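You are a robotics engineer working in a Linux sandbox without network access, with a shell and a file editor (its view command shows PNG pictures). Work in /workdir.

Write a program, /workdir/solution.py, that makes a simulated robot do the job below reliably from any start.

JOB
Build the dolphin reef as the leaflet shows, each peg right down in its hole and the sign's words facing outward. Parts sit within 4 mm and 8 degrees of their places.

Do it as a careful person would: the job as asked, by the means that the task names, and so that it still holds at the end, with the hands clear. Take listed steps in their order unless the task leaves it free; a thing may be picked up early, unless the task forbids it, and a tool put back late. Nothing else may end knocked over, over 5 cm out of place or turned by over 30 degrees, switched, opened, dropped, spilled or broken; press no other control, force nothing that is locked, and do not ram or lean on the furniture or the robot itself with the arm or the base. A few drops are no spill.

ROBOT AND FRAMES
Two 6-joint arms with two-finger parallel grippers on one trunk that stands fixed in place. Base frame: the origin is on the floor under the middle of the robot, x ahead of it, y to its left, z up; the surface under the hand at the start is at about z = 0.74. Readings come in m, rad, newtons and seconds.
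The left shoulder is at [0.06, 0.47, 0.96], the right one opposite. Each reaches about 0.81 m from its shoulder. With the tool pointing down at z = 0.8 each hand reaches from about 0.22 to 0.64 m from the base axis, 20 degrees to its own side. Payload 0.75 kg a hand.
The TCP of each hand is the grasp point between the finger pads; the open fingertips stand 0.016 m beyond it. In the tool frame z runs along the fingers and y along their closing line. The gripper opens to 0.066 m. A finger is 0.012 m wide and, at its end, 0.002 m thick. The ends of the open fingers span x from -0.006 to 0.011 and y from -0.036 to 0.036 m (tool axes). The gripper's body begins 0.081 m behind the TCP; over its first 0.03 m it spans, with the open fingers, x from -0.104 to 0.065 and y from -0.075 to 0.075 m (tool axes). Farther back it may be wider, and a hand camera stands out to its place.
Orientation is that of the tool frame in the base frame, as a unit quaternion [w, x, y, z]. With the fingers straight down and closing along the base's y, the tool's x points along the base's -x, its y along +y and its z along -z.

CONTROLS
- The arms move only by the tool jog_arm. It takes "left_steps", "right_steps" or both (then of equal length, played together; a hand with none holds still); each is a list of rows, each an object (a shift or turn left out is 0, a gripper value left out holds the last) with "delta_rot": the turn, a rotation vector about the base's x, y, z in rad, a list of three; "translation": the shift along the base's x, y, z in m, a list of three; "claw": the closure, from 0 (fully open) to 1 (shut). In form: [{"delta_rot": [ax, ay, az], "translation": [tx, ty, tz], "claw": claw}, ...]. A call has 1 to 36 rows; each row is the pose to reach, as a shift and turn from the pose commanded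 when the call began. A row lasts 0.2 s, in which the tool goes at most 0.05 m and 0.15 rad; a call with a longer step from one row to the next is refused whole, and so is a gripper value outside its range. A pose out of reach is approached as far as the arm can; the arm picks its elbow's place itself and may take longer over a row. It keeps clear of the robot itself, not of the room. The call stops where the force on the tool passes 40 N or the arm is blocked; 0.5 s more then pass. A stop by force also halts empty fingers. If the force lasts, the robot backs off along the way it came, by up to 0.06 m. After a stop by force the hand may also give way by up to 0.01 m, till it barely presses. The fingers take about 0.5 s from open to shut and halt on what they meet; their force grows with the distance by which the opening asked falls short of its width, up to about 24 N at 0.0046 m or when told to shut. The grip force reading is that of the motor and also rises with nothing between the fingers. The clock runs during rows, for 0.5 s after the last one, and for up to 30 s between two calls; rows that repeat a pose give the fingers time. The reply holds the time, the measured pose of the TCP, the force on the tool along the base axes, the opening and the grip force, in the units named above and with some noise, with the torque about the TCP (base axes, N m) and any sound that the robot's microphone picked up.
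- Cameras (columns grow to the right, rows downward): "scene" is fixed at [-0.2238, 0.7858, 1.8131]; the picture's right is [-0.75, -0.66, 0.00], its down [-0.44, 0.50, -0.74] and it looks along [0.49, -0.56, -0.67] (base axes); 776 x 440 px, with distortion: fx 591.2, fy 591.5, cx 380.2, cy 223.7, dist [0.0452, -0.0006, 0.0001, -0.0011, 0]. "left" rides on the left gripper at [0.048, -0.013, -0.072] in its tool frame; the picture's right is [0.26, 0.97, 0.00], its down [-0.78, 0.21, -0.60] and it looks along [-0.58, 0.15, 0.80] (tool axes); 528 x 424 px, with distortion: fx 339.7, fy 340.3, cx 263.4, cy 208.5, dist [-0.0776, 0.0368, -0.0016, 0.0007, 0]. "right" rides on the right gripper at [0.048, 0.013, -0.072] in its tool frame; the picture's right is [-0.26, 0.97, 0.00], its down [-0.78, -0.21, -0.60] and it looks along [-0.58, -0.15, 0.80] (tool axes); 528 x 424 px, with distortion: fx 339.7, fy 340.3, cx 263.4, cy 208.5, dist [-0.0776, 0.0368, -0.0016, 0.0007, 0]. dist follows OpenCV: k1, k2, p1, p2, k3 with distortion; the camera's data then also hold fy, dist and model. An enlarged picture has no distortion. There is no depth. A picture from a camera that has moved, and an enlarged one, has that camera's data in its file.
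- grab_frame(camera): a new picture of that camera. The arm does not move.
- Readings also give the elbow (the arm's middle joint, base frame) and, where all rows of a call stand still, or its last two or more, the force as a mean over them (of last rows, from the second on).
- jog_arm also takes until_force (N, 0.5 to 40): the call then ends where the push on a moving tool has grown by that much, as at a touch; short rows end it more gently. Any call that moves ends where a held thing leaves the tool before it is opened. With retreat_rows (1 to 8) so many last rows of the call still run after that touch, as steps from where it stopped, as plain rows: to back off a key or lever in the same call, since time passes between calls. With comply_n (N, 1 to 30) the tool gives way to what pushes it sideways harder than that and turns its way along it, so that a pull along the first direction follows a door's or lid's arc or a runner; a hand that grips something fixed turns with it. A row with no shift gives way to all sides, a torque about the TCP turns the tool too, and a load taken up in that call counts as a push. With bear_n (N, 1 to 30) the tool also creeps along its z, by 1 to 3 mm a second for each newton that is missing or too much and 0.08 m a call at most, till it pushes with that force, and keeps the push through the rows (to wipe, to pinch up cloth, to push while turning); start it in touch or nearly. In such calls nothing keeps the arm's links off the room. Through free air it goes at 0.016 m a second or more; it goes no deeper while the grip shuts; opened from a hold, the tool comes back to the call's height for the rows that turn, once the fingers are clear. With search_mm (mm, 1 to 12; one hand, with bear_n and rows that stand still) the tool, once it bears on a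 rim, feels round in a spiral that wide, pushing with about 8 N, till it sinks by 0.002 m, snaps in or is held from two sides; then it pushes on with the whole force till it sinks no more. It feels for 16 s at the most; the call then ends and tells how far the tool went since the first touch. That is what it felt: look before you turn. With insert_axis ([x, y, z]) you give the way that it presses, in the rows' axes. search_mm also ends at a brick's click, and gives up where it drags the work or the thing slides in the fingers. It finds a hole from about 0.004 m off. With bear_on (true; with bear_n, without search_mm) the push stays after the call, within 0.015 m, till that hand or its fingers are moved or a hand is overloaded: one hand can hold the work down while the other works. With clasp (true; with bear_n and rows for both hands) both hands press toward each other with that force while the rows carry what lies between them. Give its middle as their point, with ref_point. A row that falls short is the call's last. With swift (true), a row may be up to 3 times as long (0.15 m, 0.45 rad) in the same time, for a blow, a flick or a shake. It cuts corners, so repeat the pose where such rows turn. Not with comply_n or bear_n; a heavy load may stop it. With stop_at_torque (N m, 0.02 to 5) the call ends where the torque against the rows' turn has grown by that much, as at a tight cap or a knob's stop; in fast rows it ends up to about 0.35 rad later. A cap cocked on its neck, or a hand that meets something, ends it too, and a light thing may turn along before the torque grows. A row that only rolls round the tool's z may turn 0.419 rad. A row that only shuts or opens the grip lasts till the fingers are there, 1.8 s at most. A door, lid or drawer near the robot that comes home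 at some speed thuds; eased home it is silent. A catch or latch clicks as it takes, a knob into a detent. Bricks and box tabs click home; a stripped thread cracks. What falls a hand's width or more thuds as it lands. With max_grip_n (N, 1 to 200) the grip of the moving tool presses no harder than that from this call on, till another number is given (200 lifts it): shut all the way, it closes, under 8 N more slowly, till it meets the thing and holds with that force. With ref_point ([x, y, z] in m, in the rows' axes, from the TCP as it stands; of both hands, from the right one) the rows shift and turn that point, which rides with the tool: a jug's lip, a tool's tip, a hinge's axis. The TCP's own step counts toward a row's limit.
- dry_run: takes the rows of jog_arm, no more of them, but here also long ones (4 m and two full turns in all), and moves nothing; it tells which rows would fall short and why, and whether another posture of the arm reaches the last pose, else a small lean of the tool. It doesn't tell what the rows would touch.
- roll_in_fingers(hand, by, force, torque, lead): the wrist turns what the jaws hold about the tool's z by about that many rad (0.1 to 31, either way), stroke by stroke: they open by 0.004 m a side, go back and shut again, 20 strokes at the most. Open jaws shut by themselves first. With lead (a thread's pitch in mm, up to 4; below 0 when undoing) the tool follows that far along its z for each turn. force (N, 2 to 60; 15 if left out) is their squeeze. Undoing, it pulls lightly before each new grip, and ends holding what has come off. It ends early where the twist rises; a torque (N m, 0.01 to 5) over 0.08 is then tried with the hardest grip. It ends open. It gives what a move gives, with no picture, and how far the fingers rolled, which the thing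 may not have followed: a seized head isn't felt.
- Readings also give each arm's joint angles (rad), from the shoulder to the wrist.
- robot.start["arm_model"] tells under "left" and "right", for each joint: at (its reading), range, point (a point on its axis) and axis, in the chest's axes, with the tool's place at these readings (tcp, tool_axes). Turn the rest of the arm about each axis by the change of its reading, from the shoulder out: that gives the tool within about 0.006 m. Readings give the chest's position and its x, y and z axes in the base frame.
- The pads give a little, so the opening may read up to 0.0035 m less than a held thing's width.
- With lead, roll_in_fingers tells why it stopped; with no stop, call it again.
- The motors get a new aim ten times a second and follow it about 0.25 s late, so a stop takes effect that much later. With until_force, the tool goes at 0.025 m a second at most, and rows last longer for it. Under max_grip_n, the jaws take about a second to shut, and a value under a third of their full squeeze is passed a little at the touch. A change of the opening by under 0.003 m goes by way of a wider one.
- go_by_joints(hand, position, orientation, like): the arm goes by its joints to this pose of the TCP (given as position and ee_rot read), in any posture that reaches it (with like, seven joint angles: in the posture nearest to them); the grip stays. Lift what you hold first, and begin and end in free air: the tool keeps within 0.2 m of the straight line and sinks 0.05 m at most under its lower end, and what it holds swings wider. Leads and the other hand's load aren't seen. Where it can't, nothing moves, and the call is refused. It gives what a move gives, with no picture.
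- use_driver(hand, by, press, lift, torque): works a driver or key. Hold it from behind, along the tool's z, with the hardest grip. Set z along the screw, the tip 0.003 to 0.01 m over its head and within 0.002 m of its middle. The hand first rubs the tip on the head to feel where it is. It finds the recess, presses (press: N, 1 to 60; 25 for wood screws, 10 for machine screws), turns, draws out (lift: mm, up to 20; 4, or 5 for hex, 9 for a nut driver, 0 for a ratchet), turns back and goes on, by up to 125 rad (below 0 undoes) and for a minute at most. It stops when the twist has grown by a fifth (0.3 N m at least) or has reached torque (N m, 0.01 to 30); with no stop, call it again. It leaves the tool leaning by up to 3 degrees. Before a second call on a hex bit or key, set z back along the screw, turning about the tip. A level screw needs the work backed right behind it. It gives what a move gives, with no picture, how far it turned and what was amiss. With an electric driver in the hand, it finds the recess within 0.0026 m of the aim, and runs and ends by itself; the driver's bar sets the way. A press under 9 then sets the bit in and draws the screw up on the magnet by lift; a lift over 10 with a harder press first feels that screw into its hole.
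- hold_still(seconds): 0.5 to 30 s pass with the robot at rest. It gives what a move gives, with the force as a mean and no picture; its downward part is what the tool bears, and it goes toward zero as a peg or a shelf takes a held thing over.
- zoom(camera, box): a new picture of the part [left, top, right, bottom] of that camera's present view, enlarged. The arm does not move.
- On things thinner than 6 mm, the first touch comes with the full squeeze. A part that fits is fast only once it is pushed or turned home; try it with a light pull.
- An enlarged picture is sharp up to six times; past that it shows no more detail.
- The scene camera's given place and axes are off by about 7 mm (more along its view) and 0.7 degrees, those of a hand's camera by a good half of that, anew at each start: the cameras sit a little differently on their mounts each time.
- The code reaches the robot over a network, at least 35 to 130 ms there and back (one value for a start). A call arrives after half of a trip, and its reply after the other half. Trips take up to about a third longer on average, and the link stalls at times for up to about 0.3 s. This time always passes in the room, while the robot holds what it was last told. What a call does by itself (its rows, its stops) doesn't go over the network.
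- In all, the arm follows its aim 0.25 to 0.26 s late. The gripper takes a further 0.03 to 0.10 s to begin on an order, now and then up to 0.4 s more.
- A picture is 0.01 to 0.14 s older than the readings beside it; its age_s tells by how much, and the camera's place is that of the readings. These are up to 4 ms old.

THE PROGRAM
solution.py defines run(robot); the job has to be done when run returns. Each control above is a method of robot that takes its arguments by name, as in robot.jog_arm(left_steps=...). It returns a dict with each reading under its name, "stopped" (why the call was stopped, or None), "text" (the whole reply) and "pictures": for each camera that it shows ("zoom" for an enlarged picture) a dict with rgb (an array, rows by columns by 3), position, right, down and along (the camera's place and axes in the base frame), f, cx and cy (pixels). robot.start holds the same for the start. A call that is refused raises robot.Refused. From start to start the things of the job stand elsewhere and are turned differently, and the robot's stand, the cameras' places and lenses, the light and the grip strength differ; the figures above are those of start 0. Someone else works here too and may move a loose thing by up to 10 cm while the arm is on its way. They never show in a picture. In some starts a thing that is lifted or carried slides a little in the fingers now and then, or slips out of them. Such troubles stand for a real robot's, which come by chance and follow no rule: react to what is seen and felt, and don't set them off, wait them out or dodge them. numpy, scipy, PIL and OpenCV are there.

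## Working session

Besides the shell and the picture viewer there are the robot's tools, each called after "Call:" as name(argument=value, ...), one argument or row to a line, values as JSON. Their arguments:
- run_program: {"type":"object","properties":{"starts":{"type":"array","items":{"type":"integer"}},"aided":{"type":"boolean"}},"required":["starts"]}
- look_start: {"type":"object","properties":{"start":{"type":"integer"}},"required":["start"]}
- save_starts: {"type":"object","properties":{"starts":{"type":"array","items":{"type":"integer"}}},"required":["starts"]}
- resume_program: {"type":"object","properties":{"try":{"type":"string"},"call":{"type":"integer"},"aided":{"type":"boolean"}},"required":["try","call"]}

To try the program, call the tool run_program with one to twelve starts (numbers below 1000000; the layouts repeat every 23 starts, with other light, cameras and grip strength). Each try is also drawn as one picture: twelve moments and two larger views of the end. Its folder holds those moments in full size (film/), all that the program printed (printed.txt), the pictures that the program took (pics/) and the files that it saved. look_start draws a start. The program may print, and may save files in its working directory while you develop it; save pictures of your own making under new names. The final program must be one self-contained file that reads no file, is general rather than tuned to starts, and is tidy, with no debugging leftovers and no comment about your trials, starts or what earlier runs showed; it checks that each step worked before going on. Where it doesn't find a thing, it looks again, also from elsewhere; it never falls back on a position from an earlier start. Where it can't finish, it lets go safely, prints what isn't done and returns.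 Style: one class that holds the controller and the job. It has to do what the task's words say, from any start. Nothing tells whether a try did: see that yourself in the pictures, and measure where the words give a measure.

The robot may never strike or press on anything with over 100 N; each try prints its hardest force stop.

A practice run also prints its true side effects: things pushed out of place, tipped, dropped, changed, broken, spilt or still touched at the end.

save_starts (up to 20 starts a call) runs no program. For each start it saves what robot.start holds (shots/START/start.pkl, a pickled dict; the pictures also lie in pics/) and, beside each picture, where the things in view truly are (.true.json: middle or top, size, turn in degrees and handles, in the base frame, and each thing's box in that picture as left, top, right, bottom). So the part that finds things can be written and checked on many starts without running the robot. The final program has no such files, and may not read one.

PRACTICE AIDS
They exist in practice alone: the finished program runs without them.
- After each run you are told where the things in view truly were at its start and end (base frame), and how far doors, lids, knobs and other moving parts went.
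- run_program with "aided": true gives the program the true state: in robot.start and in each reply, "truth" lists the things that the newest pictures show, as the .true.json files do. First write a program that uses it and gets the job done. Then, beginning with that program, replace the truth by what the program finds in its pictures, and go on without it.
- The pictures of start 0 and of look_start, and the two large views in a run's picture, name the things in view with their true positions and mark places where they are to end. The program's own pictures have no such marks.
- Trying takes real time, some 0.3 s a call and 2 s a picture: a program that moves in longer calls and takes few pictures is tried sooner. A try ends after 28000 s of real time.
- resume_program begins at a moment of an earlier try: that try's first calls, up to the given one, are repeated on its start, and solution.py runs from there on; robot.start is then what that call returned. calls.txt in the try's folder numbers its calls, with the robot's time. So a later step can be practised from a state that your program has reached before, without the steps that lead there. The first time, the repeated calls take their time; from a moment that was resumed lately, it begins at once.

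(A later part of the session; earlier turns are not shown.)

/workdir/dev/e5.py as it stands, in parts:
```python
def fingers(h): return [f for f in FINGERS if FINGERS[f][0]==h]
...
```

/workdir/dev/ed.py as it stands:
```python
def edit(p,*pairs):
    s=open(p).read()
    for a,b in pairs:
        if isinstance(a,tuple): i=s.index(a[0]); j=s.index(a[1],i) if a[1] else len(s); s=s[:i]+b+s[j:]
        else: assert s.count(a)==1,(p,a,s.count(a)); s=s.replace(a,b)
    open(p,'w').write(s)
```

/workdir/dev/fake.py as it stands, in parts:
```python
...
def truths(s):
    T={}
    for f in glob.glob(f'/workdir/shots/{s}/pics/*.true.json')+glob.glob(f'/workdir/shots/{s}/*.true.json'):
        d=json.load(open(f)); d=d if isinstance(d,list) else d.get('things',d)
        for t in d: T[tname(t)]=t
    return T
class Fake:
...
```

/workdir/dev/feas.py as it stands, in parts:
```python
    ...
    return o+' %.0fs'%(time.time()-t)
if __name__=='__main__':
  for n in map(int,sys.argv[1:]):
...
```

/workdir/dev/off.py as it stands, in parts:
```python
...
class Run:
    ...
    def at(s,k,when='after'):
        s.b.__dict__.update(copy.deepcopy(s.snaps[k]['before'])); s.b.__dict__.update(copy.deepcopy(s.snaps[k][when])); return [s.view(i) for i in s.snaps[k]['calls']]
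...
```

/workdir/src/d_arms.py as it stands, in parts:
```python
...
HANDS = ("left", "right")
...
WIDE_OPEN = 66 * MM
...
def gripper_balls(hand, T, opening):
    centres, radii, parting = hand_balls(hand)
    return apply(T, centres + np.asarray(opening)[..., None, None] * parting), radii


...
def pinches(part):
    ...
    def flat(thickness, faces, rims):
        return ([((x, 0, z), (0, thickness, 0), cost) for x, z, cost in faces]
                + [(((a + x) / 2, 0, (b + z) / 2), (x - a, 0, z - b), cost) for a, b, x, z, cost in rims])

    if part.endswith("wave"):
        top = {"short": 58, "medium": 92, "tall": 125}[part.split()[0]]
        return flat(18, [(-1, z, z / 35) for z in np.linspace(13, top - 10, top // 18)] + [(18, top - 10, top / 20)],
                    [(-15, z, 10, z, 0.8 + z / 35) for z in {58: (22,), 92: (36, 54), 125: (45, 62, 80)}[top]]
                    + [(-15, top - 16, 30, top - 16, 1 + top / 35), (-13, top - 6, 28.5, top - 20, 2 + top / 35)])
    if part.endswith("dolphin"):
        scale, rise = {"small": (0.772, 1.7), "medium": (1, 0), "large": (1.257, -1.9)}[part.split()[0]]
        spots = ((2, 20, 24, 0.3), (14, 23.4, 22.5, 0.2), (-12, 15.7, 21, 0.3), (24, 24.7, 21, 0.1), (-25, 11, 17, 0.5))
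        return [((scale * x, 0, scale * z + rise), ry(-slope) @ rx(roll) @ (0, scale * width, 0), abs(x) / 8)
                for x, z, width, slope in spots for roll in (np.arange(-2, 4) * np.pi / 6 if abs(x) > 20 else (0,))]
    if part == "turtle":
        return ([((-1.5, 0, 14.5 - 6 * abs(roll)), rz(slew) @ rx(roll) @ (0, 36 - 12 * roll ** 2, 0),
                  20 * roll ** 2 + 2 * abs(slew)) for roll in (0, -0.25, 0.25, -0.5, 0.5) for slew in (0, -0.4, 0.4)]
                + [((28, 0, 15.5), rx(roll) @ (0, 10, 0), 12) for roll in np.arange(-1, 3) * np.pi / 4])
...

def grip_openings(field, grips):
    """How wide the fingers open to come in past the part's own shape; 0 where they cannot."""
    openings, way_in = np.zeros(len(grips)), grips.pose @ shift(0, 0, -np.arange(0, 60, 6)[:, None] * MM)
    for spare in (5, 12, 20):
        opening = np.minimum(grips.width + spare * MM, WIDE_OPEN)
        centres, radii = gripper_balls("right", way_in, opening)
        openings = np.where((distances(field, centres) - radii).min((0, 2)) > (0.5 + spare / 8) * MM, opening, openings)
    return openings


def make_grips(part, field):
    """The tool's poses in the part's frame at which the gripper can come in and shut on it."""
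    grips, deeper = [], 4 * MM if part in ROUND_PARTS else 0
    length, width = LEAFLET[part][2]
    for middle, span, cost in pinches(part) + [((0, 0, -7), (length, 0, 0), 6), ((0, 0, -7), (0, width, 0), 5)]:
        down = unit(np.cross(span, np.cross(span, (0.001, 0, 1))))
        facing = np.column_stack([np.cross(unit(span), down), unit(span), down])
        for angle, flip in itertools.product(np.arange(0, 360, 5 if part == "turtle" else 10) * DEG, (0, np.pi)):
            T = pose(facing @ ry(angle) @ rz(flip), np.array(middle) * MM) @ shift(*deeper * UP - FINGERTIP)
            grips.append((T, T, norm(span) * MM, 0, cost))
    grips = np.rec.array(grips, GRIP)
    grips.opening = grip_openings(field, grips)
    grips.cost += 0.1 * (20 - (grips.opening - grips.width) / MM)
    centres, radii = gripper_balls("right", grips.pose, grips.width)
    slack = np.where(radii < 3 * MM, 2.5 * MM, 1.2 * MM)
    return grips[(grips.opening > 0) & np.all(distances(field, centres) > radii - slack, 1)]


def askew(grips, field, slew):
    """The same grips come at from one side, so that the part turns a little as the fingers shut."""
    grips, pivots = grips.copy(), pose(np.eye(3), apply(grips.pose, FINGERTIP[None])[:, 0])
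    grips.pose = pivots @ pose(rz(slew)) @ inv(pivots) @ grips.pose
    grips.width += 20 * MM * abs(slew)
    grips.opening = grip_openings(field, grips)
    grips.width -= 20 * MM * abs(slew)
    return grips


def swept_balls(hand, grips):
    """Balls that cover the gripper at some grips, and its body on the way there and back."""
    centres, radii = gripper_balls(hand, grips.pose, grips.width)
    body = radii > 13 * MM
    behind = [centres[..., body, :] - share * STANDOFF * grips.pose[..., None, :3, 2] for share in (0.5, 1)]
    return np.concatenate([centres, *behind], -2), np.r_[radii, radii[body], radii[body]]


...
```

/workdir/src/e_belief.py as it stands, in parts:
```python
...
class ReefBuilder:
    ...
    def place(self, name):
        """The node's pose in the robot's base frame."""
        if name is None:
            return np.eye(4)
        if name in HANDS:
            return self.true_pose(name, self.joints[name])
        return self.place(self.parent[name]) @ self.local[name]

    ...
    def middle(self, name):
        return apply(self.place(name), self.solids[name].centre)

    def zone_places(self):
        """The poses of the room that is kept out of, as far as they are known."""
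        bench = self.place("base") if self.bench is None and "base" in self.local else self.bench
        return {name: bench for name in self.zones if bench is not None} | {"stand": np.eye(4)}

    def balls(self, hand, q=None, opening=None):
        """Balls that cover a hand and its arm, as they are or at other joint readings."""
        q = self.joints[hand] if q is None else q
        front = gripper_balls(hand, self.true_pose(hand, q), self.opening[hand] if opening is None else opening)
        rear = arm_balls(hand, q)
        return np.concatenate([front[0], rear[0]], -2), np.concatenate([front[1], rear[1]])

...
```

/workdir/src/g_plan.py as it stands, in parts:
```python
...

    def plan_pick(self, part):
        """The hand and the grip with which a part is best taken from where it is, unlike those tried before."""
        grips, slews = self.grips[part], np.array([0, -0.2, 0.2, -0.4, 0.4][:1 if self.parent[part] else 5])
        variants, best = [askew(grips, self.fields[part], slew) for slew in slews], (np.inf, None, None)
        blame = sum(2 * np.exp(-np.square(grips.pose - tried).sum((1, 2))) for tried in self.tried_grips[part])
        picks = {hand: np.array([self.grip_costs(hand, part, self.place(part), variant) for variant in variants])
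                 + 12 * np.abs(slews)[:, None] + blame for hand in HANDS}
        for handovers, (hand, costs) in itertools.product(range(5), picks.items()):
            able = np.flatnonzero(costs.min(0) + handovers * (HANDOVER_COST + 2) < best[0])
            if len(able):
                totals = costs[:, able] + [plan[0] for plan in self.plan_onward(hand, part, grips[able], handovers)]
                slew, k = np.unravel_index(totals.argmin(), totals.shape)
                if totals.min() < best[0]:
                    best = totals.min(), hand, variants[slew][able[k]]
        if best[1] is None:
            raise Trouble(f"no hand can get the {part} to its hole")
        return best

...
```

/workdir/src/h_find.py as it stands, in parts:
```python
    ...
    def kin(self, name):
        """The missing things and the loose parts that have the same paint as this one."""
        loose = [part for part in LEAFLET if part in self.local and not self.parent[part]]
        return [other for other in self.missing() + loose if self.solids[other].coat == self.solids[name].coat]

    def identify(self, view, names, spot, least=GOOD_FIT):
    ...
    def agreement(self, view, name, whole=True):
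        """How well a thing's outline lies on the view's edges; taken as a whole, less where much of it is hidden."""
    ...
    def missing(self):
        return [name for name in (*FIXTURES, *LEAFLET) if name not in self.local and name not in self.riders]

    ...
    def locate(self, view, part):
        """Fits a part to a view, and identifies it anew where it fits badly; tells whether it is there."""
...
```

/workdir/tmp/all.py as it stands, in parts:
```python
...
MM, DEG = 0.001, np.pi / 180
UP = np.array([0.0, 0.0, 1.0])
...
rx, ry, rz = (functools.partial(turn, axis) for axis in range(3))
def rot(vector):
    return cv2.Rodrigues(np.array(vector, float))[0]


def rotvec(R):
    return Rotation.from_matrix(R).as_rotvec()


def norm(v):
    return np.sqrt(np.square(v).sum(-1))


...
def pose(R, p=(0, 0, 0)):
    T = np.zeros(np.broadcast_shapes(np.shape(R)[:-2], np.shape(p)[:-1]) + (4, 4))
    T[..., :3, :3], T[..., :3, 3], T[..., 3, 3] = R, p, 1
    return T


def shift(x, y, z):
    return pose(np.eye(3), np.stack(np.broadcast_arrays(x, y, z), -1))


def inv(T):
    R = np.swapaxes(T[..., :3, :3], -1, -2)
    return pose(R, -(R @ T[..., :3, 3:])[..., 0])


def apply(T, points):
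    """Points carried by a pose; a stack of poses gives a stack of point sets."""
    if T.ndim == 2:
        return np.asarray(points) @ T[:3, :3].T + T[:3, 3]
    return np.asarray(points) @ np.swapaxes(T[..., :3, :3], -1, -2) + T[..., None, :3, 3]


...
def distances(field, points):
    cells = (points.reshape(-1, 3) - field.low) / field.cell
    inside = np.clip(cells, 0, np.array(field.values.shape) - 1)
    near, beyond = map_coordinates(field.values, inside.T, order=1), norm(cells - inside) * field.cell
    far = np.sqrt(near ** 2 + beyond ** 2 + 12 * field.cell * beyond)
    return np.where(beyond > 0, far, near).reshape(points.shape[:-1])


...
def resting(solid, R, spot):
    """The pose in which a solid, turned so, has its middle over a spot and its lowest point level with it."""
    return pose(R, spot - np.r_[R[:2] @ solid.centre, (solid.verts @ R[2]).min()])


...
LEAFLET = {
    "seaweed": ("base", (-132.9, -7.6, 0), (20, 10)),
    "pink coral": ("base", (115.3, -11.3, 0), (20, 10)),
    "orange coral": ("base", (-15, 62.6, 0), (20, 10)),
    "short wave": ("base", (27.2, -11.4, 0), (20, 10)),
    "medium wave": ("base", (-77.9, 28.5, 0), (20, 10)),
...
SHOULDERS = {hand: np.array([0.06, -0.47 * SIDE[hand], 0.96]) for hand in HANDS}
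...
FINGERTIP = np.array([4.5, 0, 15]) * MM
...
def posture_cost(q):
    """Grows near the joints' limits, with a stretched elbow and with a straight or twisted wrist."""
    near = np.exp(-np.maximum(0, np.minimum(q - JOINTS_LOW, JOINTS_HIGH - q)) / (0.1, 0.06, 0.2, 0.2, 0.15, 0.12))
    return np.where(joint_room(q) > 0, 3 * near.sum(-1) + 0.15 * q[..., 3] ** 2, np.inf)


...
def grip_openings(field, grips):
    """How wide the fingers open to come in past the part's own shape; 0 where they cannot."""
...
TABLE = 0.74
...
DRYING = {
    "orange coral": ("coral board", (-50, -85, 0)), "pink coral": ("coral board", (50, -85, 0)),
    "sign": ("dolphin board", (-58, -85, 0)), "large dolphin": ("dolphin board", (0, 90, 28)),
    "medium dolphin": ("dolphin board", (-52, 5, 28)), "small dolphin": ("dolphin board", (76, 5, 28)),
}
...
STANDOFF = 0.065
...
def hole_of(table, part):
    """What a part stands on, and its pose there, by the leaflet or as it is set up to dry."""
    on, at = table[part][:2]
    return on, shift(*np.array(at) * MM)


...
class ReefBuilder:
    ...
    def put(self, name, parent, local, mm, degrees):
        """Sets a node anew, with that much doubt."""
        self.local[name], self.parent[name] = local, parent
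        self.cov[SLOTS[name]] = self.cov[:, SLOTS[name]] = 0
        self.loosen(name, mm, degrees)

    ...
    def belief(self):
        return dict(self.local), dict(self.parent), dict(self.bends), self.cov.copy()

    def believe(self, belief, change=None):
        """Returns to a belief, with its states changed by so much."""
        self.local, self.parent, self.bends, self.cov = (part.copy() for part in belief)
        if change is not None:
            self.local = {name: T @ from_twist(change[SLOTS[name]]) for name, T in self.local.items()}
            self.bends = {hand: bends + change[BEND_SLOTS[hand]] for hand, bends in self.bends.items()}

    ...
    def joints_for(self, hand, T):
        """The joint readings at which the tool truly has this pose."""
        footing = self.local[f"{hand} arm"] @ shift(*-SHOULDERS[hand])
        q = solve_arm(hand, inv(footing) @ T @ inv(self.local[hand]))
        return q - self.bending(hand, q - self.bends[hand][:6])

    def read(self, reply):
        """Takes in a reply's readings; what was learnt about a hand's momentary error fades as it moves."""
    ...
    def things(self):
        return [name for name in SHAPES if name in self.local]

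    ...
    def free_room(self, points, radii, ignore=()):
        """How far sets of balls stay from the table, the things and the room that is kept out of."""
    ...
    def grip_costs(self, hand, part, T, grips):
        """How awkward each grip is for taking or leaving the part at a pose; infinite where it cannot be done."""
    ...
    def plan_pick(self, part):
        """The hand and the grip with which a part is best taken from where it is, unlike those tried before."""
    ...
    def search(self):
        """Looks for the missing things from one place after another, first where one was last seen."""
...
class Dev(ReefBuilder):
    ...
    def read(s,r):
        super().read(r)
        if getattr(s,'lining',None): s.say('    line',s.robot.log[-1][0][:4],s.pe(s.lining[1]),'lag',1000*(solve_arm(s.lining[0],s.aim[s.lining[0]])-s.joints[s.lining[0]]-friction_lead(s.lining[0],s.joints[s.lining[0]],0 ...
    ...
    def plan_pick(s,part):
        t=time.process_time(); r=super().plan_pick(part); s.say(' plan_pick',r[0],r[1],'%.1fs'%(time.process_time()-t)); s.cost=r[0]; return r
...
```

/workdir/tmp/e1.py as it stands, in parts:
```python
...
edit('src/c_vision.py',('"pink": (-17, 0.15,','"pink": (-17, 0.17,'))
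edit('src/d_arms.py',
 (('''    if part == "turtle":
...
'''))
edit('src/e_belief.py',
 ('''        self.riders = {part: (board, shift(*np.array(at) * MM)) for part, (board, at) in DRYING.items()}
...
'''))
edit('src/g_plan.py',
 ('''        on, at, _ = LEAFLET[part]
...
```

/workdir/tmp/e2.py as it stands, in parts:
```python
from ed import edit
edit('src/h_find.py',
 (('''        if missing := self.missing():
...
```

View /workdir/tmp/m.png

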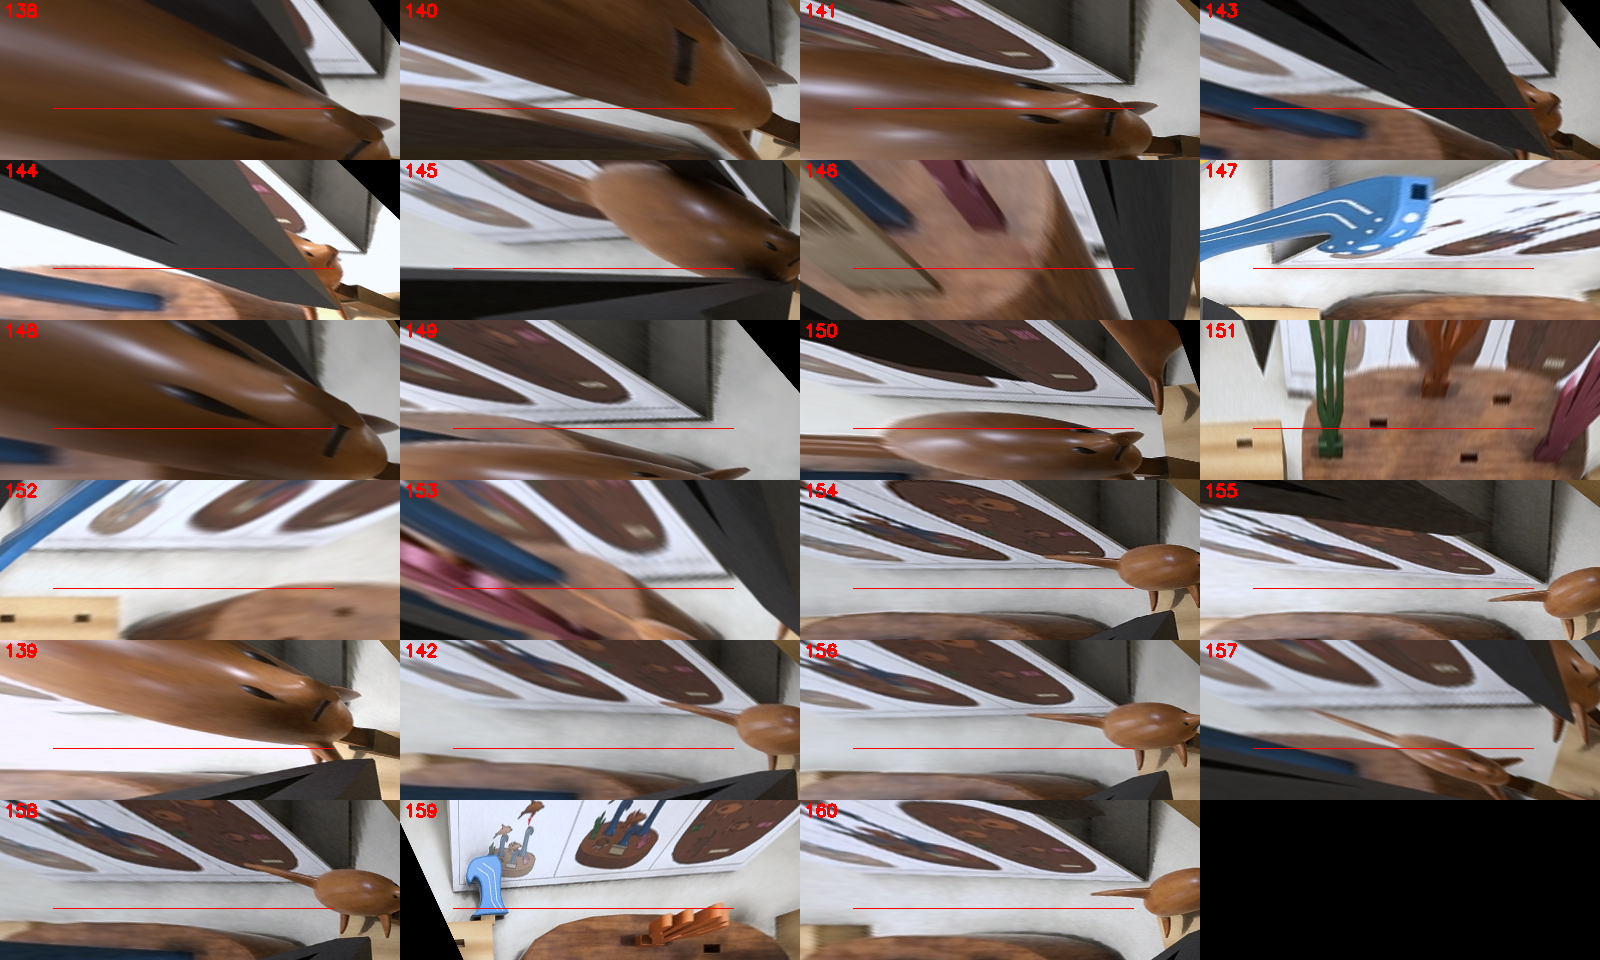

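```bash
cd /workdir && cat > tmp/e.py <<'E'
from ed import edit
edit('src/e_belief.py',
(('    def zone_places(self):','    def balls(self'),'''    def loose_parts(self):
        return [part for part in LEAFLET if part in self.local and not self.parent[part]]

    def zone_places(self):
        """The poses of the room that is kept out of, as far as they are known; the leaflet is behind all parts."""
        bench = self.local.get("base") if self.bench is None else self.bench
        if bench is None:
            return {"stand": np.eye(4)}
        leaflets, planes = bench @ shift(0, np.arange(0, 80, 4) * MM, 0), self.zones["leaflet"].planes[0]
        points = np.vstack([UP] + [apply(self.local[part], self.corners[part]) for part in self.loose_parts()])
        clear = (apply(inv(leaflets), points) @ planes[:, :3].T + planes[:, 3]).max(-1).min(-1) > -2 * MM
        return dict.fromkeys(self.zones, bench) | {"leaflet": leaflets[clear.argmax()], "stand": np.eye(4)}

'''))
edit('src/h_find.py',
('''        loose = [part for part in LEAFLET if part in self.local and not self.parent[part]]
        return [other for other in self.missing() + loose if self.solids[other].coat == self.solids[name].coat]
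''','''        coat = self.solids[name].coat
        return [other for other in self.missing() + self.loose_parts() if self.solids[other].coat == coat]
'''))
E
./py tmp/e.py; cat > tmp/lf4.py <<'E'
from off import *
r=Run('018_start159'); b=r.b
v=r.at(164,'before'); b.bench=b.place('base'); b.riders={}; print(b.locate(v[0],'short wave'),b.agreement(v[0],'short wave'),b.middle('short wave')*1000)
v=r.at(177); print(b.locate(v[0],'short wave'),b.agreement(v[0],'short wave'),b.middle('short wave')*1000)
t=time.time(); c,h,g=b.plan_pick('short wave'); print(c,h,apply(g.pose,FINGERTIP)*1000,g.pose[:3,1:3].T,time.time()-t)
t=time.time(); [b.zone_places() for _ in range(100)]; print((time.time()-t)*10,'ms')
E
./py tmp/lf4.py; cat dev/fake.py | head -40; ls shots | head -40
```

```text
True 0.5581304119769628 [691.1 144.5 757.1]
True 0.5777745890865169 [686.1 146.4 759.5]
12.118735903264243 left [-2.5 -0.  22. ] [[ 1.  -0.2  0. ]
 [-0.2 -1.   0.2]] 1.6600985527038574
0.5238604545593262 ms
from off import *
import json
def truths(s):
    T={}
    for f in glob.glob(f'/workdir/shots/{s}/pics/*.true.json')+glob.glob(f'/workdir/shots/{s}/*.true.json'):
        d=json.load(open(f)); d=d if isinstance(d,list) else d.get('things',d)
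        for t in d: T[tname(t)]=t
    return T
class Fake:
    class Refused(Exception): pass
    def __init__(s,n):
        s.start=pickle.load(open(f'/workdir/shots/{n}/start.pkl','rb')); s.start['truth']=list(truths(n).values())
        s.T={h:read_pose(s.start,h) for h in HANDS}; s.o={h:.066 for h in HANDS}; s.q={h:solve_arm(h,s.T[h]) for h in HANDS}; s.t=0
    def to(s,h,T):
        a=solve_arm(h,T); assert np.isfinite(a).all()
        s.q[h]=np.clip(s.q[h],a-friction_lead(h,a,np.ones(6)),a-friction_lead(h,a,-np.ones(6))); s.T[h]=T
    def reply(s):
        r=dict(stopped=None,text='',pictures={},time_s=s.t)
        for h in HANDS:
            T=tool_pose(h,s.q[h]); r.update({h+'_position':T[:3,3],h+'_ee_rot':np.roll(Rotation.from_matrix(T[:3,:3]).as_quat(),1),h+'_opening':s.o[h],h+'_joint angles':np.insert(s.q[h],2,0),h+'_force':[0,0,0],h+'_finger_force':0})
        return r
    def jog_arm(s,**k):
        for h in HANDS:
            T0=s.T[h]
            for w in k.get(h+'_steps',[]):
                T=pose(rot(w['delta_rot'])@T0[:3,:3],T0[:3,3]+w['translation']); d=to_twist(inv(s.T[h])@T); assert norm(d[:3])<.05 and norm(d[3:])<.15
                s.to(h,T); s.t+=.2
                if 'claw' in w: s.o[h]=.066*(1-w['claw']) or s.b.grip[h].width-.001
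        s.t+=.5; return s.reply()
    def go_by_joints(s,hand,position,orientation,like): s.to(hand,pose(Rotation.from_quat(np.roll(orientation,-1)).as_matrix(),position)); return s.reply()
    def zoom(s,camera,box): return dict(pictures={'zoom':s.start['pictures'][camera]})
    def hold_still(s,seconds): s.t+=seconds; return s.reply()
0
1
10
11
12
13
14
15
16
17
18
19
2
20
21
22
23
24
25
3
4
5
6
7
8
9
```

```bash
cd /workdir && cat > tmp/dist.py <<'E'
from fake import *
for n in range(23):
    T={}
    for m in (n,n+23):
        if os.path.exists(f'shots/{m}'): T.update(truths(m))
    print('%2d'%n,'%5.2f'%T['base']['centre'][1] if 'base' in T else '  ?  ',' '.join(('%4.2f %5.2f t%-3.0f|'%(*T[p]['centre'][:2],T[p]['tilt']) if p in T else '       ?       |') for p in ('seaweed','short wave','medium wave','tall wave','turtle')))
print(T.keys())
E
./py tmp/dist.py
```

```text
 0 -0.06 0.35  0.39 t0  | 0.69  0.40 t90 | 0.68  0.18 t0  | 0.55  0.42 t75 | 0.31 -0.12 t0  |
 1 -0.01 0.36  0.28 t0  | 0.67  0.19 t0  | 0.71  0.30 t0  | 0.36  0.06 t0  | 0.30 -0.40 t0  |
 2 -0.06 0.41  0.39 t0  | 0.75  0.35 t0  | 0.72  0.19 t0  | 0.59  0.37 t0  | 0.72 -0.38 t0  |
 3 -0.01 0.58  0.46 t0  | 0.69  0.30 t0  | 0.67  0.19 t0  | 0.63  0.48 t74 | 0.72 -0.27 t0  |
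 4 -0.11 0.57  0.34 t0  | 0.73  0.29 t0  | 0.40 -0.03 t0  | 0.29  0.07 t0  | 0.26 -0.21 t0  |
 5 -0.06 0.36  0.34 t0  | 0.67  0.39 t90 | 0.30  0.26 t0  | 0.56  0.43 t74 | 0.30 -0.45 t0  |
 6   ?   0.55  0.43 t0  | 0.73  0.32 t0  | 0.71  0.43 t0  | 0.74  0.26 t0  | 0.44 -0.50 t0  |
 7 -0.01 0.37  0.08 t0  | 0.45  0.19 t0  | 0.36  0.01 t0  | 0.54  0.51 t90 | 0.37 -0.15 t0  |
 8 -0.06 0.41  0.10 t0  | 0.34  0.34 t0  | 0.75  0.29 t0  | 0.77  0.36 t0  | 0.39 -0.30 t0  |
 9 -0.06 0.30  0.28 t0  | 0.68  0.24 t0  | 0.48  0.41 t0  | 0.71  0.31 t0  | 0.34 -0.12 t0  |
10 -0.06 0.51  0.42 t0  | 0.36  0.33 t0  | 0.40  0.14 t0  | 0.67  0.35 t0  | 0.34 -0.03 t0  |
11 -0.06 0.37  0.07 t0  | 0.74  0.28 t0  | 0.66  0.24 t90 | 0.48  0.41 t0  | 0.35 -0.51 t38 |
12 -0.06 0.51  0.41 t0  | 0.68  0.16 t0  | 0.70  0.33 t0  | 0.41  0.41 t0  | 0.48 -0.50 t0  |
13 -0.01 0.69  0.24 t0  | 0.39  0.12 t0  | 0.45  0.45 t0  | 0.58  0.46 t0  | 0.28 -0.02 t0  |
14 -0.06 0.53  0.43 t0  | 0.40  0.18 t0  | 0.71  0.30 t0  | 0.45  0.40 t0  | 0.31 -0.54 t41 |
15 -0.06 0.56  0.13 t0  | 0.29  0.03 t0  | 0.61  0.42 t0  | 0.32  0.21 t97 | 0.39 -0.05 t0  |
16 -0.06 0.33  0.08 t0  | 0.52  0.41 t0  | 0.68  0.31 t0  | 0.24  0.14 t0  | 0.27 -0.36 t0  |
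17 -0.06 0.73  0.38 t0  | 0.70  0.31 t0  | 0.32  0.31 t90 | 0.33  0.14 t0  | 0.38 -0.19 t0  |
18 -0.06 0.69  0.17 t0  | 0.64  0.41 t0  | 0.43  0.40 t0  | 0.73  0.29 t90 | 0.46 -0.57 t0  |
19 -0.01 0.72  0.28 t0  | 0.40 -0.10 t0  | 0.73  0.32 t90 | 0.36  0.32 t0  | 0.28 -0.23 t0  |
20 -0.06 0.64  0.41 t0  | 0.36  0.35 t0  | 0.73  0.23 t0  | 0.74  0.36 t0  | 0.41 -0.41 t43 |
21 -0.06 0.55  0.40 t0  | 0.69  0.14 t62 | 0.27  0.07 t0  | 0.69  0.31 t0  | 0.33 -0.08 t0  |
22 -0.01 0.72  0.28 t0  | 0.73  0.35 t0  | 0.38  0.10 t0  | 0.28  0.40 t0  | 0.35 -0.13 t0  |
dict_keys(['orange coral', 'pink coral', 'seaweed', 'tall wave', 'medium wave', 'short wave', 'turtle', 'sign', 'large dolphin', 'medium dolphin', 'small dolphin', 'base', 'coral board', 'dolphin board'])
```

```bash
cd /workdir && cat > dev/syn.py <<'E'
from fake import *
os.chdir('/workdir/tmp')
L=[];Tu=[]
for n in range(23):
    T={}
    for m in (n,n+23):
        if os.path.exists(f'/workdir/shots/{m}'): T.update(truths(m))
    y=T['base']['centre'][1] if 'base' in T else -0.058
    L+=[np.array(T[p]['centre'][:2])-(0,y) for p in ('seaweed','short wave','medium wave','tall wave')]; Tu.append(np.array(T['turtle']['centre'][:2])-(0,y))
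b=Dev(Fake(0)); B0=b.belief()
def layout(seed):
    g=np.random.default_rng(seed); b.believe(B0); b.random=np.random.default_rng(0); b.tried_grips={p:[] for p in LEAFLET}; y=g.choice([-.108,-.058,-.058,-.058,-.008])
    b.put('base',None,pose(rz(-np.pi/2),(.548,y,.782)),1,1); b.bench=b.place('base')
    b.put('coral board',None,pose(rz((-90+g.uniform(-7,7))*DEG),(.535+g.uniform(-.02,.02),y+.305+g.uniform(-.015,.02),.76)),1,1)
    b.put('dolphin board',None,pose(rz((-90+g.uniform(-18,18))*DEG),(.578+g.uniform(-.025,.025),y-.335+g.uniform(-.025,.025),.76)),1,1)
    for p in DRYING: b.put(p,*hole_of(DRYING,p),1,1)
    for p in ('seaweed','tall wave','medium wave','short wave','turtle'):
        while 1:
            S=Tu if p=='turtle' else L; at=S[g.integers(len(S))]+(0,y)+g.normal(0,.025,2)
            if not .24<at[0]<.77 or norm(at)>.86: continue
            R=rz(g.uniform(0,7))@(b.rests[p][g.integers(min(2,len(b.rests[p])))] if g.random()<.13 else np.eye(3))
            T=resting(b.solids[p],R,np.r_[at,TABLE])
            if b.free_room(apply(T,b.solids[p].verts)+.002*UP,0)>0.0015: break
        b.put(p,None,T,1,1)
def seat(part): b.put(part,*hole_of(LEAFLET,part),1,1)
if __name__=='__main__':
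  for seed in range(*map(int,sys.argv[1:])):
    layout(seed); out=[]
    for part in LEAFLET:
        try: out.append('%2.0f'%b.plan_pick(part)[0])
        except Trouble: T=b.place(part); out.append('NONE(%s %s yaw %.0f tilt %.0f)'%(part,np.round(b.middle(part)[:2]*100),np.arctan2(T[1,0],T[0,0])/DEG,np.arccos(min(1,T[2,2]))/DEG))
        seat(part)
    print(seed,*out,flush=True)
E
cat py; (./py dev/syn.py 0 160 2 > tmp/s0.txt 2>&1 &) ; (./py dev/syn.py 1 160 2 > tmp/s1.txt 2>&1 &) ; sleep 540; cat tmp/s0.txt tmp/s1.txt | wc -l; grep -h NONE tmp/s0.txt tmp/s1.txt
```

```text
#!/bin/bash
cd /workdir; OMP_NUM_THREADS=1 PYTHONPATH=$PYTHONPATH:/workdir/dev python3 "$@"
41
31  8  8 11  1  4 NONE(tall wave [71. 31.] yaw 170 tilt 90)  0 10  1  4  3
```

```bash
cd /workdir && sleep 570; cat tmp/s0.txt tmp/s1.txt | wc -l; grep -h NONE tmp/s0.txt tmp/s1.txt
```

```text
93
70 NONE(seaweed [74. 36.] yaw 68 tilt 90)  8 11 11  9  9  0  2  1  4  3
76  2  8 11  8  6 NONE(tall wave [75. 26.] yaw 125 tilt 90)  0 14  1  4  1
84  1  8 11 NONE(short wave [76. 27.] yaw 141 tilt 0) 14 11  0  5  1  4  3
92  2  9 11 NONE(short wave [73. 39.] yaw 1 tilt 90)  7  4  0  3  1  4  3
31  8  8 11  1  4 NONE(tall wave [71. 31.] yaw 170 tilt 90)  0 10  1  4  3
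43 NONE(seaweed [76. 35.] yaw 169 tilt 90)  8 11 10  3  8  0  4  1  4  3
73 NONE(seaweed [75. 30.] yaw -70 tilt 90)  8  7  6  3 10  1  6  1  5  2
```

```bash
cd /workdir && sleep 570; cat tmp/s0.txt tmp/s1.txt | wc -l; grep -h NONE tmp/s0.txt tmp/s1.txt
```

```text
140
70 NONE(seaweed [74. 36.] yaw 68 tilt 90)  8 11 11  9  9  0  2  1  4  3
76  2  8 11  8  6 NONE(tall wave [75. 26.] yaw 125 tilt 90)  0 14  1  4  1
84  1  8 11 NONE(short wave [76. 27.] yaw 141 tilt 0) 14 11  0  5  1  4  3
92  2  9 11 NONE(short wave [73. 39.] yaw 1 tilt 90)  7  4  0  3  1  4  3
98  4  8 11 NONE(short wave [76. 26.] yaw 133 tilt 0)  3  8  0  2  1  4  1
114  3  5 10 NONE(short wave [72. 23.] yaw 4 tilt 90)  9  8  0 15  1  2  3
118  1  8 11 NONE(short wave [76. 24.] yaw 29 tilt 0)  4 10  0 10  1  4  3
120 NONE(seaweed [76. 25.] yaw -101 tilt 90)  8 11  8  4  9  0 11  1  4  3
122 NONE(seaweed [72. 33.] yaw 11 tilt 90)  8  7 11  5 10  0  1  2  4  3
126  1  8 11 NONE(short wave [76. 28.] yaw 12 tilt 0)  7  8  0  1  1  4  1
142  2  8 10  1 NONE(medium wave [75. 21.] yaw -62 tilt 90)  9  0 11  2  3  3
31  8  8 11  1  4 NONE(tall wave [71. 31.] yaw 170 tilt 90)  0 10  1  4  3
43 NONE(seaweed [76. 35.] yaw 169 tilt 90)  8 11 10  3  8  0  4  1  4  3
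73 NONE(seaweed [75. 30.] yaw -70 tilt 90)  8  7  6  3 10  1  6  1  5  2
131  3  8 11 NONE(short wave [71. 25.] yaw -40 tilt 90)  6  9  0  3  1  4  3
```

```bash
cd /workdir && sleep 420; cat tmp/s0.txt tmp/s1.txt | wc -l; grep -h NONE tmp/s0.txt tmp/s1.txt
```

```text
160
70 NONE(seaweed [74. 36.] yaw 68 tilt 90)  8 11 11  9  9  0  2  1  4  3
76  2  8 11  8  6 NONE(tall wave [75. 26.] yaw 125 tilt 90)  0 14  1  4  1
84  1  8 11 NONE(short wave [76. 27.] yaw 141 tilt 0) 14 11  0  5  1  4  3
92  2  9 11 NONE(short wave [73. 39.] yaw 1 tilt 90)  7  4  0  3  1  4  3
98  4  8 11 NONE(short wave [76. 26.] yaw 133 tilt 0)  3  8  0  2  1  4  1
114  3  5 10 NONE(short wave [72. 23.] yaw 4 tilt 90)  9  8  0 15  1  2  3
118  1  8 11 NONE(short wave [76. 24.] yaw 29 tilt 0)  4 10  0 10  1  4  3
120 NONE(seaweed [76. 25.] yaw -101 tilt 90)  8 11  8  4  9  0 11  1  4  3
122 NONE(seaweed [72. 33.] yaw 11 tilt 90)  8  7 11  5 10  0  1  2  4  3
126  1  8 11 NONE(short wave [76. 28.] yaw 12 tilt 0)  7  8  0  1  1  4  1
142  2  8 10  1 NONE(medium wave [75. 21.] yaw -62 tilt 90)  9  0 11  2  3  3
31  8  8 11  1  4 NONE(tall wave [71. 31.] yaw 170 tilt 90)  0 10  1  4  3
43 NONE(seaweed [76. 35.] yaw 169 tilt 90)  8 11 10  3  8  0  4  1  4  3
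73 NONE(seaweed [75. 30.] yaw -70 tilt 90)  8  7  6  3 10  1  6  1  5  2
131  3  8 11 NONE(short wave [71. 25.] yaw -40 tilt 90)  6  9  0  3  1  4  3
139 13  8 11  4  7  8  0 NONE(turtle [ 70. -31.] yaw 105 tilt 0)  1  4  3
145  2  8 11 NONE(short wave [76. 28.] yaw -21 tilt 0)  4  9  0  9  2  4  3
151 NONE(seaweed [73. 29.] yaw -170 tilt 90)  8 11  9  4  8  0  1  1  4  3
```

```bash
cd /workdir && cat > tmp/sl.py <<'E'
from syn import *
def ask(grips,field,R):
    grips, pivots = grips.copy(), pose(np.eye(3), apply(grips.pose, FINGERTIP[None])[:, 0])
    grips.pose = pivots @ pose(R) @ inv(pivots) @ grips.pose; s=norm(rotvec(R))
    grips.width += 20 * MM * s; grips.opening = grip_openings(field, grips); grips.width -= 20 * MM * s
    return grips
import re
for l in open('s0.txt').readlines()+open('s1.txt').readlines():
    m=re.search(r'NONE\((.*?) \[',l)
    if not m: continue
    layout(int(l.split()[0])); part=m.group(1)
    for p in LEAFLET:
        if p==part: break
        seat(p)
    h='right' if part=='turtle' else 'left'; T=b.place(part); o=[]
    for a in (0,.2,.4,.6,.8):
      row=''
      for c in (0,.2,.4,.6,.8):
        n=sum(np.isfinite(b.grip_costs(h,part,T,ask(b.grips[part],b.fields[part],rot((0,i*c,j*a))))).sum() for i in {1,-1 if c else 1} for j in {1,-1 if a else 1})
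        row+=str(min(n,9))
      o.append(row)
    print(l.split()[0],l[m.start()+5:l.index(')')],'r %.3f'%norm((b.middle(part)-SHOULDERS[h])[:2]),*o)
E
./py tmp/sl.py
```

```text
70 seaweed [74. 36.] yaw 68 tilt 90 r 0.684 00000 00000 00000 00000 00000
76 tall wave [75. 26.] yaw 125 tilt 90 r 0.717 00012 00000 00000 00000 00000
84 short wave [76. 27.] yaw 141 tilt 0 r 0.732 00316 01439 01536 00447 00654
92 short wave [73. 39.] yaw 1 tilt 90 r 0.680 00000 00000 00000 00000 00000
98 short wave [76. 26.] yaw 133 tilt 0 r 0.727 00010 00336 00557 00669 00879
114 short wave [72. 23.] yaw 4 tilt 90 r 0.706 00000 00000 00000 00000 00000
118 short wave [76. 24.] yaw 29 tilt 0 r 0.740 00000 00000 00000 00000 00000
120 seaweed [76. 25.] yaw -101 tilt 90 r 0.737 00000 00000 00000 00000 00000
122 seaweed [72. 33.] yaw 11 tilt 90 r 0.679 00124 00000 00000 00000 00000
126 short wave [76. 28.] yaw 12 tilt 0 r 0.728 00000 00000 00021 47999 49967
142 medium wave [75. 21.] yaw -62 tilt 90 r 0.737 00000 00000 00000 00000 00000
31 tall wave [71. 31.] yaw 170 tilt 90 r 0.672 00037 00000 00000 00000 00000
43 seaweed [76. 35.] yaw 169 tilt 90 r 0.710 00000 00000 00000 00000 00000
73 seaweed [75. 30.] yaw -70 tilt 90 r 0.709 00210 00000 00000 00000 00000
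131 short wave [71. 25.] yaw -40 tilt 90 r 0.685 00000 00000 00000 00000 00000
139 turtle [ 70. -31.] yaw 105 tilt 0 r 0.658 00001 00000 00000 00100 00000
145 short wave [76. 28.] yaw -21 tilt 0 r 0.725 00000 00000 01563 00005 00000
151 seaweed [73. 29.] yaw -170 tilt 90 r 0.696 00001 00000 00000 00000 00000
```

```bash
cd /workdir && cat > tmp/sl2.py <<'E'
exec(open('tmp/sl.py').read().split('import re')[0])
import re
for l in open('s0.txt').readlines()+open('s1.txt').readlines():
    m=re.search(r'NONE\((.*?) \[',l)
    if not m: continue
    layout(int(l.split()[0])); part=m.group(1)
    for p in LEAFLET:
        if p==part: break
        seat(p)
    h='right' if part=='turtle' else 'left'; T=b.place(part); o=[]
    r=norm((b.middle(part)-SHOULDERS[h])[:2])
    if r>0.72: continue
    print(l.split()[0],l[m.start()+5:l.index(')')],'r %.3f'%r)
    for c in (0,.2,.4,.6,.8):
      best=(-1,''); n=0
      for i in {1,-1 if c else 1}:
        G=ask(b.grips[part],b.fields[part],ry(i*c) if part!='turtle' else rz(i*c)); G=G[G.opening>0]
        tools=T@G.pose; q=b.joints_for(h,np.array([tools,shift(0,0,.035)@tools,tools@shift(0,0,-.02),tools@shift(0,0,-STANDOFF)]))
        cc=posture_cost(q).max(0)
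        for k in np.flatnonzero(np.isfinite(cc)):
            g=G[k]; P,R=b.balls(h,q[:,k],g.opening); P=P.reshape(-1,3); R=np.tile(R,4); n+=1
            o={'table':P[:,2]-TABLE-R}
            if o['table'].min()<best[0]: continue
            for nm in b.things():
                if nm!=part: o[nm]=distances(b.fields[nm],apply(inv(b.place(nm)),P))-R
            for nm,Z in b.zone_places().items(): pl=b.zones[nm].planes[0]@inv(Z); o[nm]=(P@pl[:,:3].T+pl[:,3]).max(-1)-R
            w=min(o,key=lambda nm:o[nm].min())
            best=max(best,(o[w].min(),'%s ball %d at %s dip %.0f'%(w,o[w].argmin()%83,apply(g.pose,FINGERTIP)*1000,np.arcsin(-(T@g.pose)[2,2])/DEG)))
      print('    ',c,n,'%.1f'%(best[0]*1000),best[1])
E
./py tmp/sl2.py
```

```text
70 seaweed [74. 36.] yaw 68 tilt 90 r 0.684
     0 25 -1.8 medium wave ball 12 at [-2.8  0.  44. ] dip 40
     0.2 32 -4.4 medium wave ball 17 at [-2.8  0.  44. ] dip 50
     0.4 24 -5.4 medium wave ball 0 at [-2.7  0.  44. ] dip 40
     0.6 18 -5.7 medium wave ball 19 at [-2.8  0.  44. ] dip 60
     0.8 16 -3.5 medium wave ball 6 at [-2.7  0.  44. ] dip 60
76 tall wave [75. 26.] yaw 125 tilt 90 r 0.717
     0 7 -3.2 leaflet ball 24 at [  7.8   0.  112. ] dip 40
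     0.2 11 -1.7 leaflet ball 23 at [  7.8   0.  112. ] dip 60
     0.4 21 1.8 leaflet ball 12 at [  7.8   0.  112. ] dip 50
     0.6 15 2.7 coral board ball 28 at [  7.7   0.  112. ] dip 60
     0.8 18 3.2 coral board ball 28 at [  7.5   0.  109. ] dip 50
92 short wave [73. 39.] yaw 1 tilt 90 r 0.680
     0 0 -1000.0 
     0.2 0 -1000.0 
     0.4 0 -1000.0 
     0.6 0 -1000.0 
     0.8 0 -1000.0 
114 short wave [72. 23.] yaw 4 tilt 90 r 0.706
     0 0 -1000.0 
     0.2 0 -1000.0 
     0.4 0 -1000.0 
     0.6 0 -1000.0 
     0.8 0 -1000.0 
122 seaweed [72. 33.] yaw 11 tilt 90 r 0.679
     0 0 -1000.0 
     0.2 0 -1000.0 
     0.4 7 2.3 table ball 5 at [ 0.  0. -7.] dip 50
     0.6 14 2.9 table ball 5 at [ 0.  0. -7.] dip 60
     0.8 12 2.9 table ball 5 at [ 0.  0. -7.] dip 60
31 tall wave [71. 31.] yaw 170 tilt 90 r 0.672
     0 1 -72.9 table ball 58 at [ 18.   0. 115.] dip -0
     0.2 2 -72.9 table ball 58 at [ 18.   0. 115.] dip -0
     0.4 4 -3.2 other kit ball 70 at [  7.7   0.  112. ] dip 40
     0.6 10 6.0 table ball 5 at [  7.7   0.  112. ] dip 60
     0.8 18 6.0 table ball 5 at [  7.8   0.  112. ] dip 60
43 seaweed [76. 35.] yaw 169 tilt 90 r 0.710
     0 0 -1000.0 
     0.2 0 -1000.0 
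     0.4 0 -1000.0 
     0.6 0 -1000.0 
     0.8 0 -1000.0 
73 seaweed [75. 30.] yaw -70 tilt 90 r 0.709
     0 7 -4.1 leaflet ball 47 at [ 0.  0. -7.] dip 50
     0.2 18 0.7 leaflet ball 38 at [ 0.  0. -7.] dip 50
     0.4 20 2.8 table ball 1 at [-0.  0. -7.] dip 60
     0.6 3 2.3 table ball 4 at [-0.  0. -7.] dip 50
     0.8 9 -9.6 tall wave ball 59 at [ 0.  0. -7.] dip 50
131 short wave [71. 25.] yaw -40 tilt 90 r 0.685
     0 0 -1000.0 
     0.2 0 -1000.0 
     0.4 1 1.1 leaflet ball 44 at [ 7.8  0.  45. ] dip 50
     0.6 0 -1000.0 
     0.8 0 -1000.0 
139 turtle [ 70. -31.] yaw 105 tilt 0 r 0.658
     0 80 -6.0 large dolphin ball 38 at [26.  -2.4 13.1] dip 38
     0.2 87 -8.0 large dolphin ball 36 at [26.3 -2.6 12.9] dip 40
     0.4 53 -7.1 large dolphin ball 36 at [27.  -2.7 12.8] dip 43
     0.6 56 -12.8 large dolphin ball 41 at [ 0.8 -1.6  8.6] dip 46
     0.8 77 -6.0 large dolphin ball 41 at [-1.2 -1.9  8. ] dip 61
151 seaweed [73. 29.] yaw -170 tilt 90 r 0.696
     0 0 -1000.0 
     0.2 0 -1000.0 
     0.4 0 -1000.0 
     0.6 11 0.9 tall wave ball 82 at [-0.  0. 26.] dip 50
     0.8 11 2.9 table ball 5 at [-0.  0. -7.] dip 60
```

```bash
cd /workdir && cp -r src src_018 && cat > tmp/e.py <<'E'
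from ed import edit
edit('src/d_arms.py',
(('def askew(','def swept_balls'),'''def askew(grips, field, slew):
    """The same grips come at from one side, by a rotation vector, so that the part turns as the fingers shut."""
    turned, pivots = grips.copy(), pose(np.eye(3), apply(grips.pose, FINGERTIP[None])[:, 0])
    turned.pose = pivots @ pose(rot(slew)) @ inv(pivots) @ grips.pose
    turned.opening = grip_openings(field, turned.pose, grips.width + 20 * MM * norm(slew))
    return turned


'''),
(('def grip_openings(','def make_grips'),'''def grip_openings(field, tools, widths):
    """How wide the fingers open to come in past the part's own shape; 0 where they cannot."""
    openings, way_in = np.zeros(len(tools)), tools @ shift(0, 0, -np.arange(0, 60, 6)[:, None] * MM)
    for spare in (5, 12, 20):
        opening = np.minimum(widths + spare * MM, WIDE_OPEN)
        centres, radii = gripper_balls("right", way_in, opening)
        openings = np.where((distances(field, centres) - radii).min((0, 2)) > (0.5 + spare / 8) * MM, opening, openings)
    return openings


'''),
('grips.opening = grip_openings(field, grips)\n    grips.cost','grips.opening = grip_openings(field, grips.pose, grips.width)\n    grips.cost'),
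('''(-13, top - 6, 28.5, top - 20, 2 + top / 35)])''','''(-13, top - 6, 28.5, top - 20, 2 + top / 35)]
                    + [(17.5, 0, 17.5, top - 1.5, 8)])'''))
edit('src/g_plan.py',
(('    def plan_pick(','        for handovers, (hand, costs)'),'''    def pick_variants(self, part):
        """A part's grips as they are and, if it is loose, askew, each with the cost of its turning in the fingers."""
        grips, T, slews = self.grips[part], self.place(part), []
        if not self.parent[part]:
            slews += [side * angle * T[2, :3] for side in (-1, 1) for angle in (0.2, 0.4, 0.6, 0.8)]
            slews += [angle * UP for angle in (-0.4, -0.2, 0.2, 0.4) if T[2, 2] < 0.98]
        variants, costs = [grips], [np.zeros(len(grips))]
        for slew in slews:
            variants.append(askew(grips, self.fields[part], slew))
            gaps = self.free_room(apply(T @ variants[-1].pose @ inv(grips.pose), self.corners[part]), 0, (part,))
            costs.append(8 * norm(slew) + 25 * norm(slew) ** 3 + np.clip(-gaps / (2 * MM), 0, None))
        return variants, np.array(costs)

    def plan_pick(self, part):
        """The hand and the grip with which a part is best taken from where it is, unlike those tried before."""
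        grips, (variants, turning), best = self.grips[part], self.pick_variants(part), (np.inf, None, None)
        blame = sum(2 * np.exp(-np.square(grips.pose - tried).sum((1, 2))) for tried in self.tried_grips[part])
        picks = {hand: np.array([self.grip_costs(hand, part, self.place(part), variant) for variant in variants])
                 + turning + blame for hand in HANDS}
'''))
E
./py tmp/e.py; cat > tmp/sl3.py <<'E'
from syn import *
import re
for l in open('s0.txt').readlines()+open('s1.txt').readlines():
    m=re.search(r'NONE\((.*?) \[',l)
    if not m: continue
    layout(int(l.split()[0])); part=m.group(1)
    for p in LEAFLET:
        if p==part: break
        seat(p)
    t=time.time()
    try: c,h,g=b.plan_pick(part); o='%.1f'%c,h,apply(g.pose,FINGERTIP)*1000,rotvec((g.pose@inv(g.hold))[:3,:3])
    except Trouble: o=[]
    print(l.split()[0],l[m.start()+5:l.index(')')],'r %.3f'%norm((b.middle(part)-SHOULDERS['left'])[:2]),*o,'%.0fs'%(time.time()-t))
r=Run('018_start159'); b=r.b; v=r.at(177); b.bench=b.place('base')
c,h,g=b.plan_pick('short wave'); print(c,h,apply(g.pose,FINGERTIP)*1000,rotvec((g.pose@inv(g.hold))[:3,:3]),{p:len(g) for p,g in b.grips.items()})
E
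./py tmp/sl3.py
```

```text
70 seaweed [74. 36.] yaw 68 tilt 90 r 0.684 4s
76 tall wave [75. 26.] yaw 125 tilt 90 r 0.717 23.4 left [  7.7  -0.  112. ] [-0.   0.6 -0. ] 4s
84 short wave [76. 27.] yaw 141 tilt 0 r 0.732 2s
92 short wave [73. 39.] yaw 1 tilt 90 r 0.680 3s
98 short wave [76. 26.] yaw 133 tilt 0 r 0.727 2s
114 short wave [72. 23.] yaw 4 tilt 90 r 0.706 3s
118 short wave [76. 24.] yaw 29 tilt 0 r 0.740 2s
120 seaweed [76. 25.] yaw -101 tilt 90 r 0.737 3s
122 seaweed [72. 33.] yaw 11 tilt 90 r 0.679 25.5 left [ 0.  0. -7.] [-0.   0.4  0. ] 18s
126 short wave [76. 28.] yaw 12 tilt 0 r 0.728 23.5 left [-1. -0. 48.] [ 0.  -0.  -0.6] 2s
142 medium wave [75. 21.] yaw -62 tilt 90 r 0.737 3s
31 tall wave [71. 31.] yaw 170 tilt 90 r 0.672 21.8 left [  7.7   0.  112. ] [0.  0.6 0. ] 5s
43 seaweed [76. 35.] yaw 169 tilt 90 r 0.710 3s
73 seaweed [75. 30.] yaw -70 tilt 90 r 0.709 23.7 left [ 0.  0. -7.] [-0.   0.4 -0. ] 16s
131 short wave [71. 25.] yaw -40 tilt 90 r 0.685 2s
139 turtle [ 70. -31.] yaw 105 tilt 0 r 1.010 4s
145 short wave [76. 28.] yaw -21 tilt 0 r 0.725 2s
151 seaweed [73. 29.] yaw -170 tilt 90 r 0.696 35.2 left [ 0.  0. -7.] [ 0.  -0.8  0. ] 3s
12.723947535076814 left [ 7.5 -0.  42. ] [-0.  -0.2 -0.1] {'seaweed': 620, 'pink coral': 656, 'orange coral': 784, 'short wave': 532, 'medium wave': 676, 'tall wave': 748, 'sign': 564, 'turtle': 1139, 'small dolphin': 629, 'medium dolphin': 728, 'large dolphin': 717}
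```

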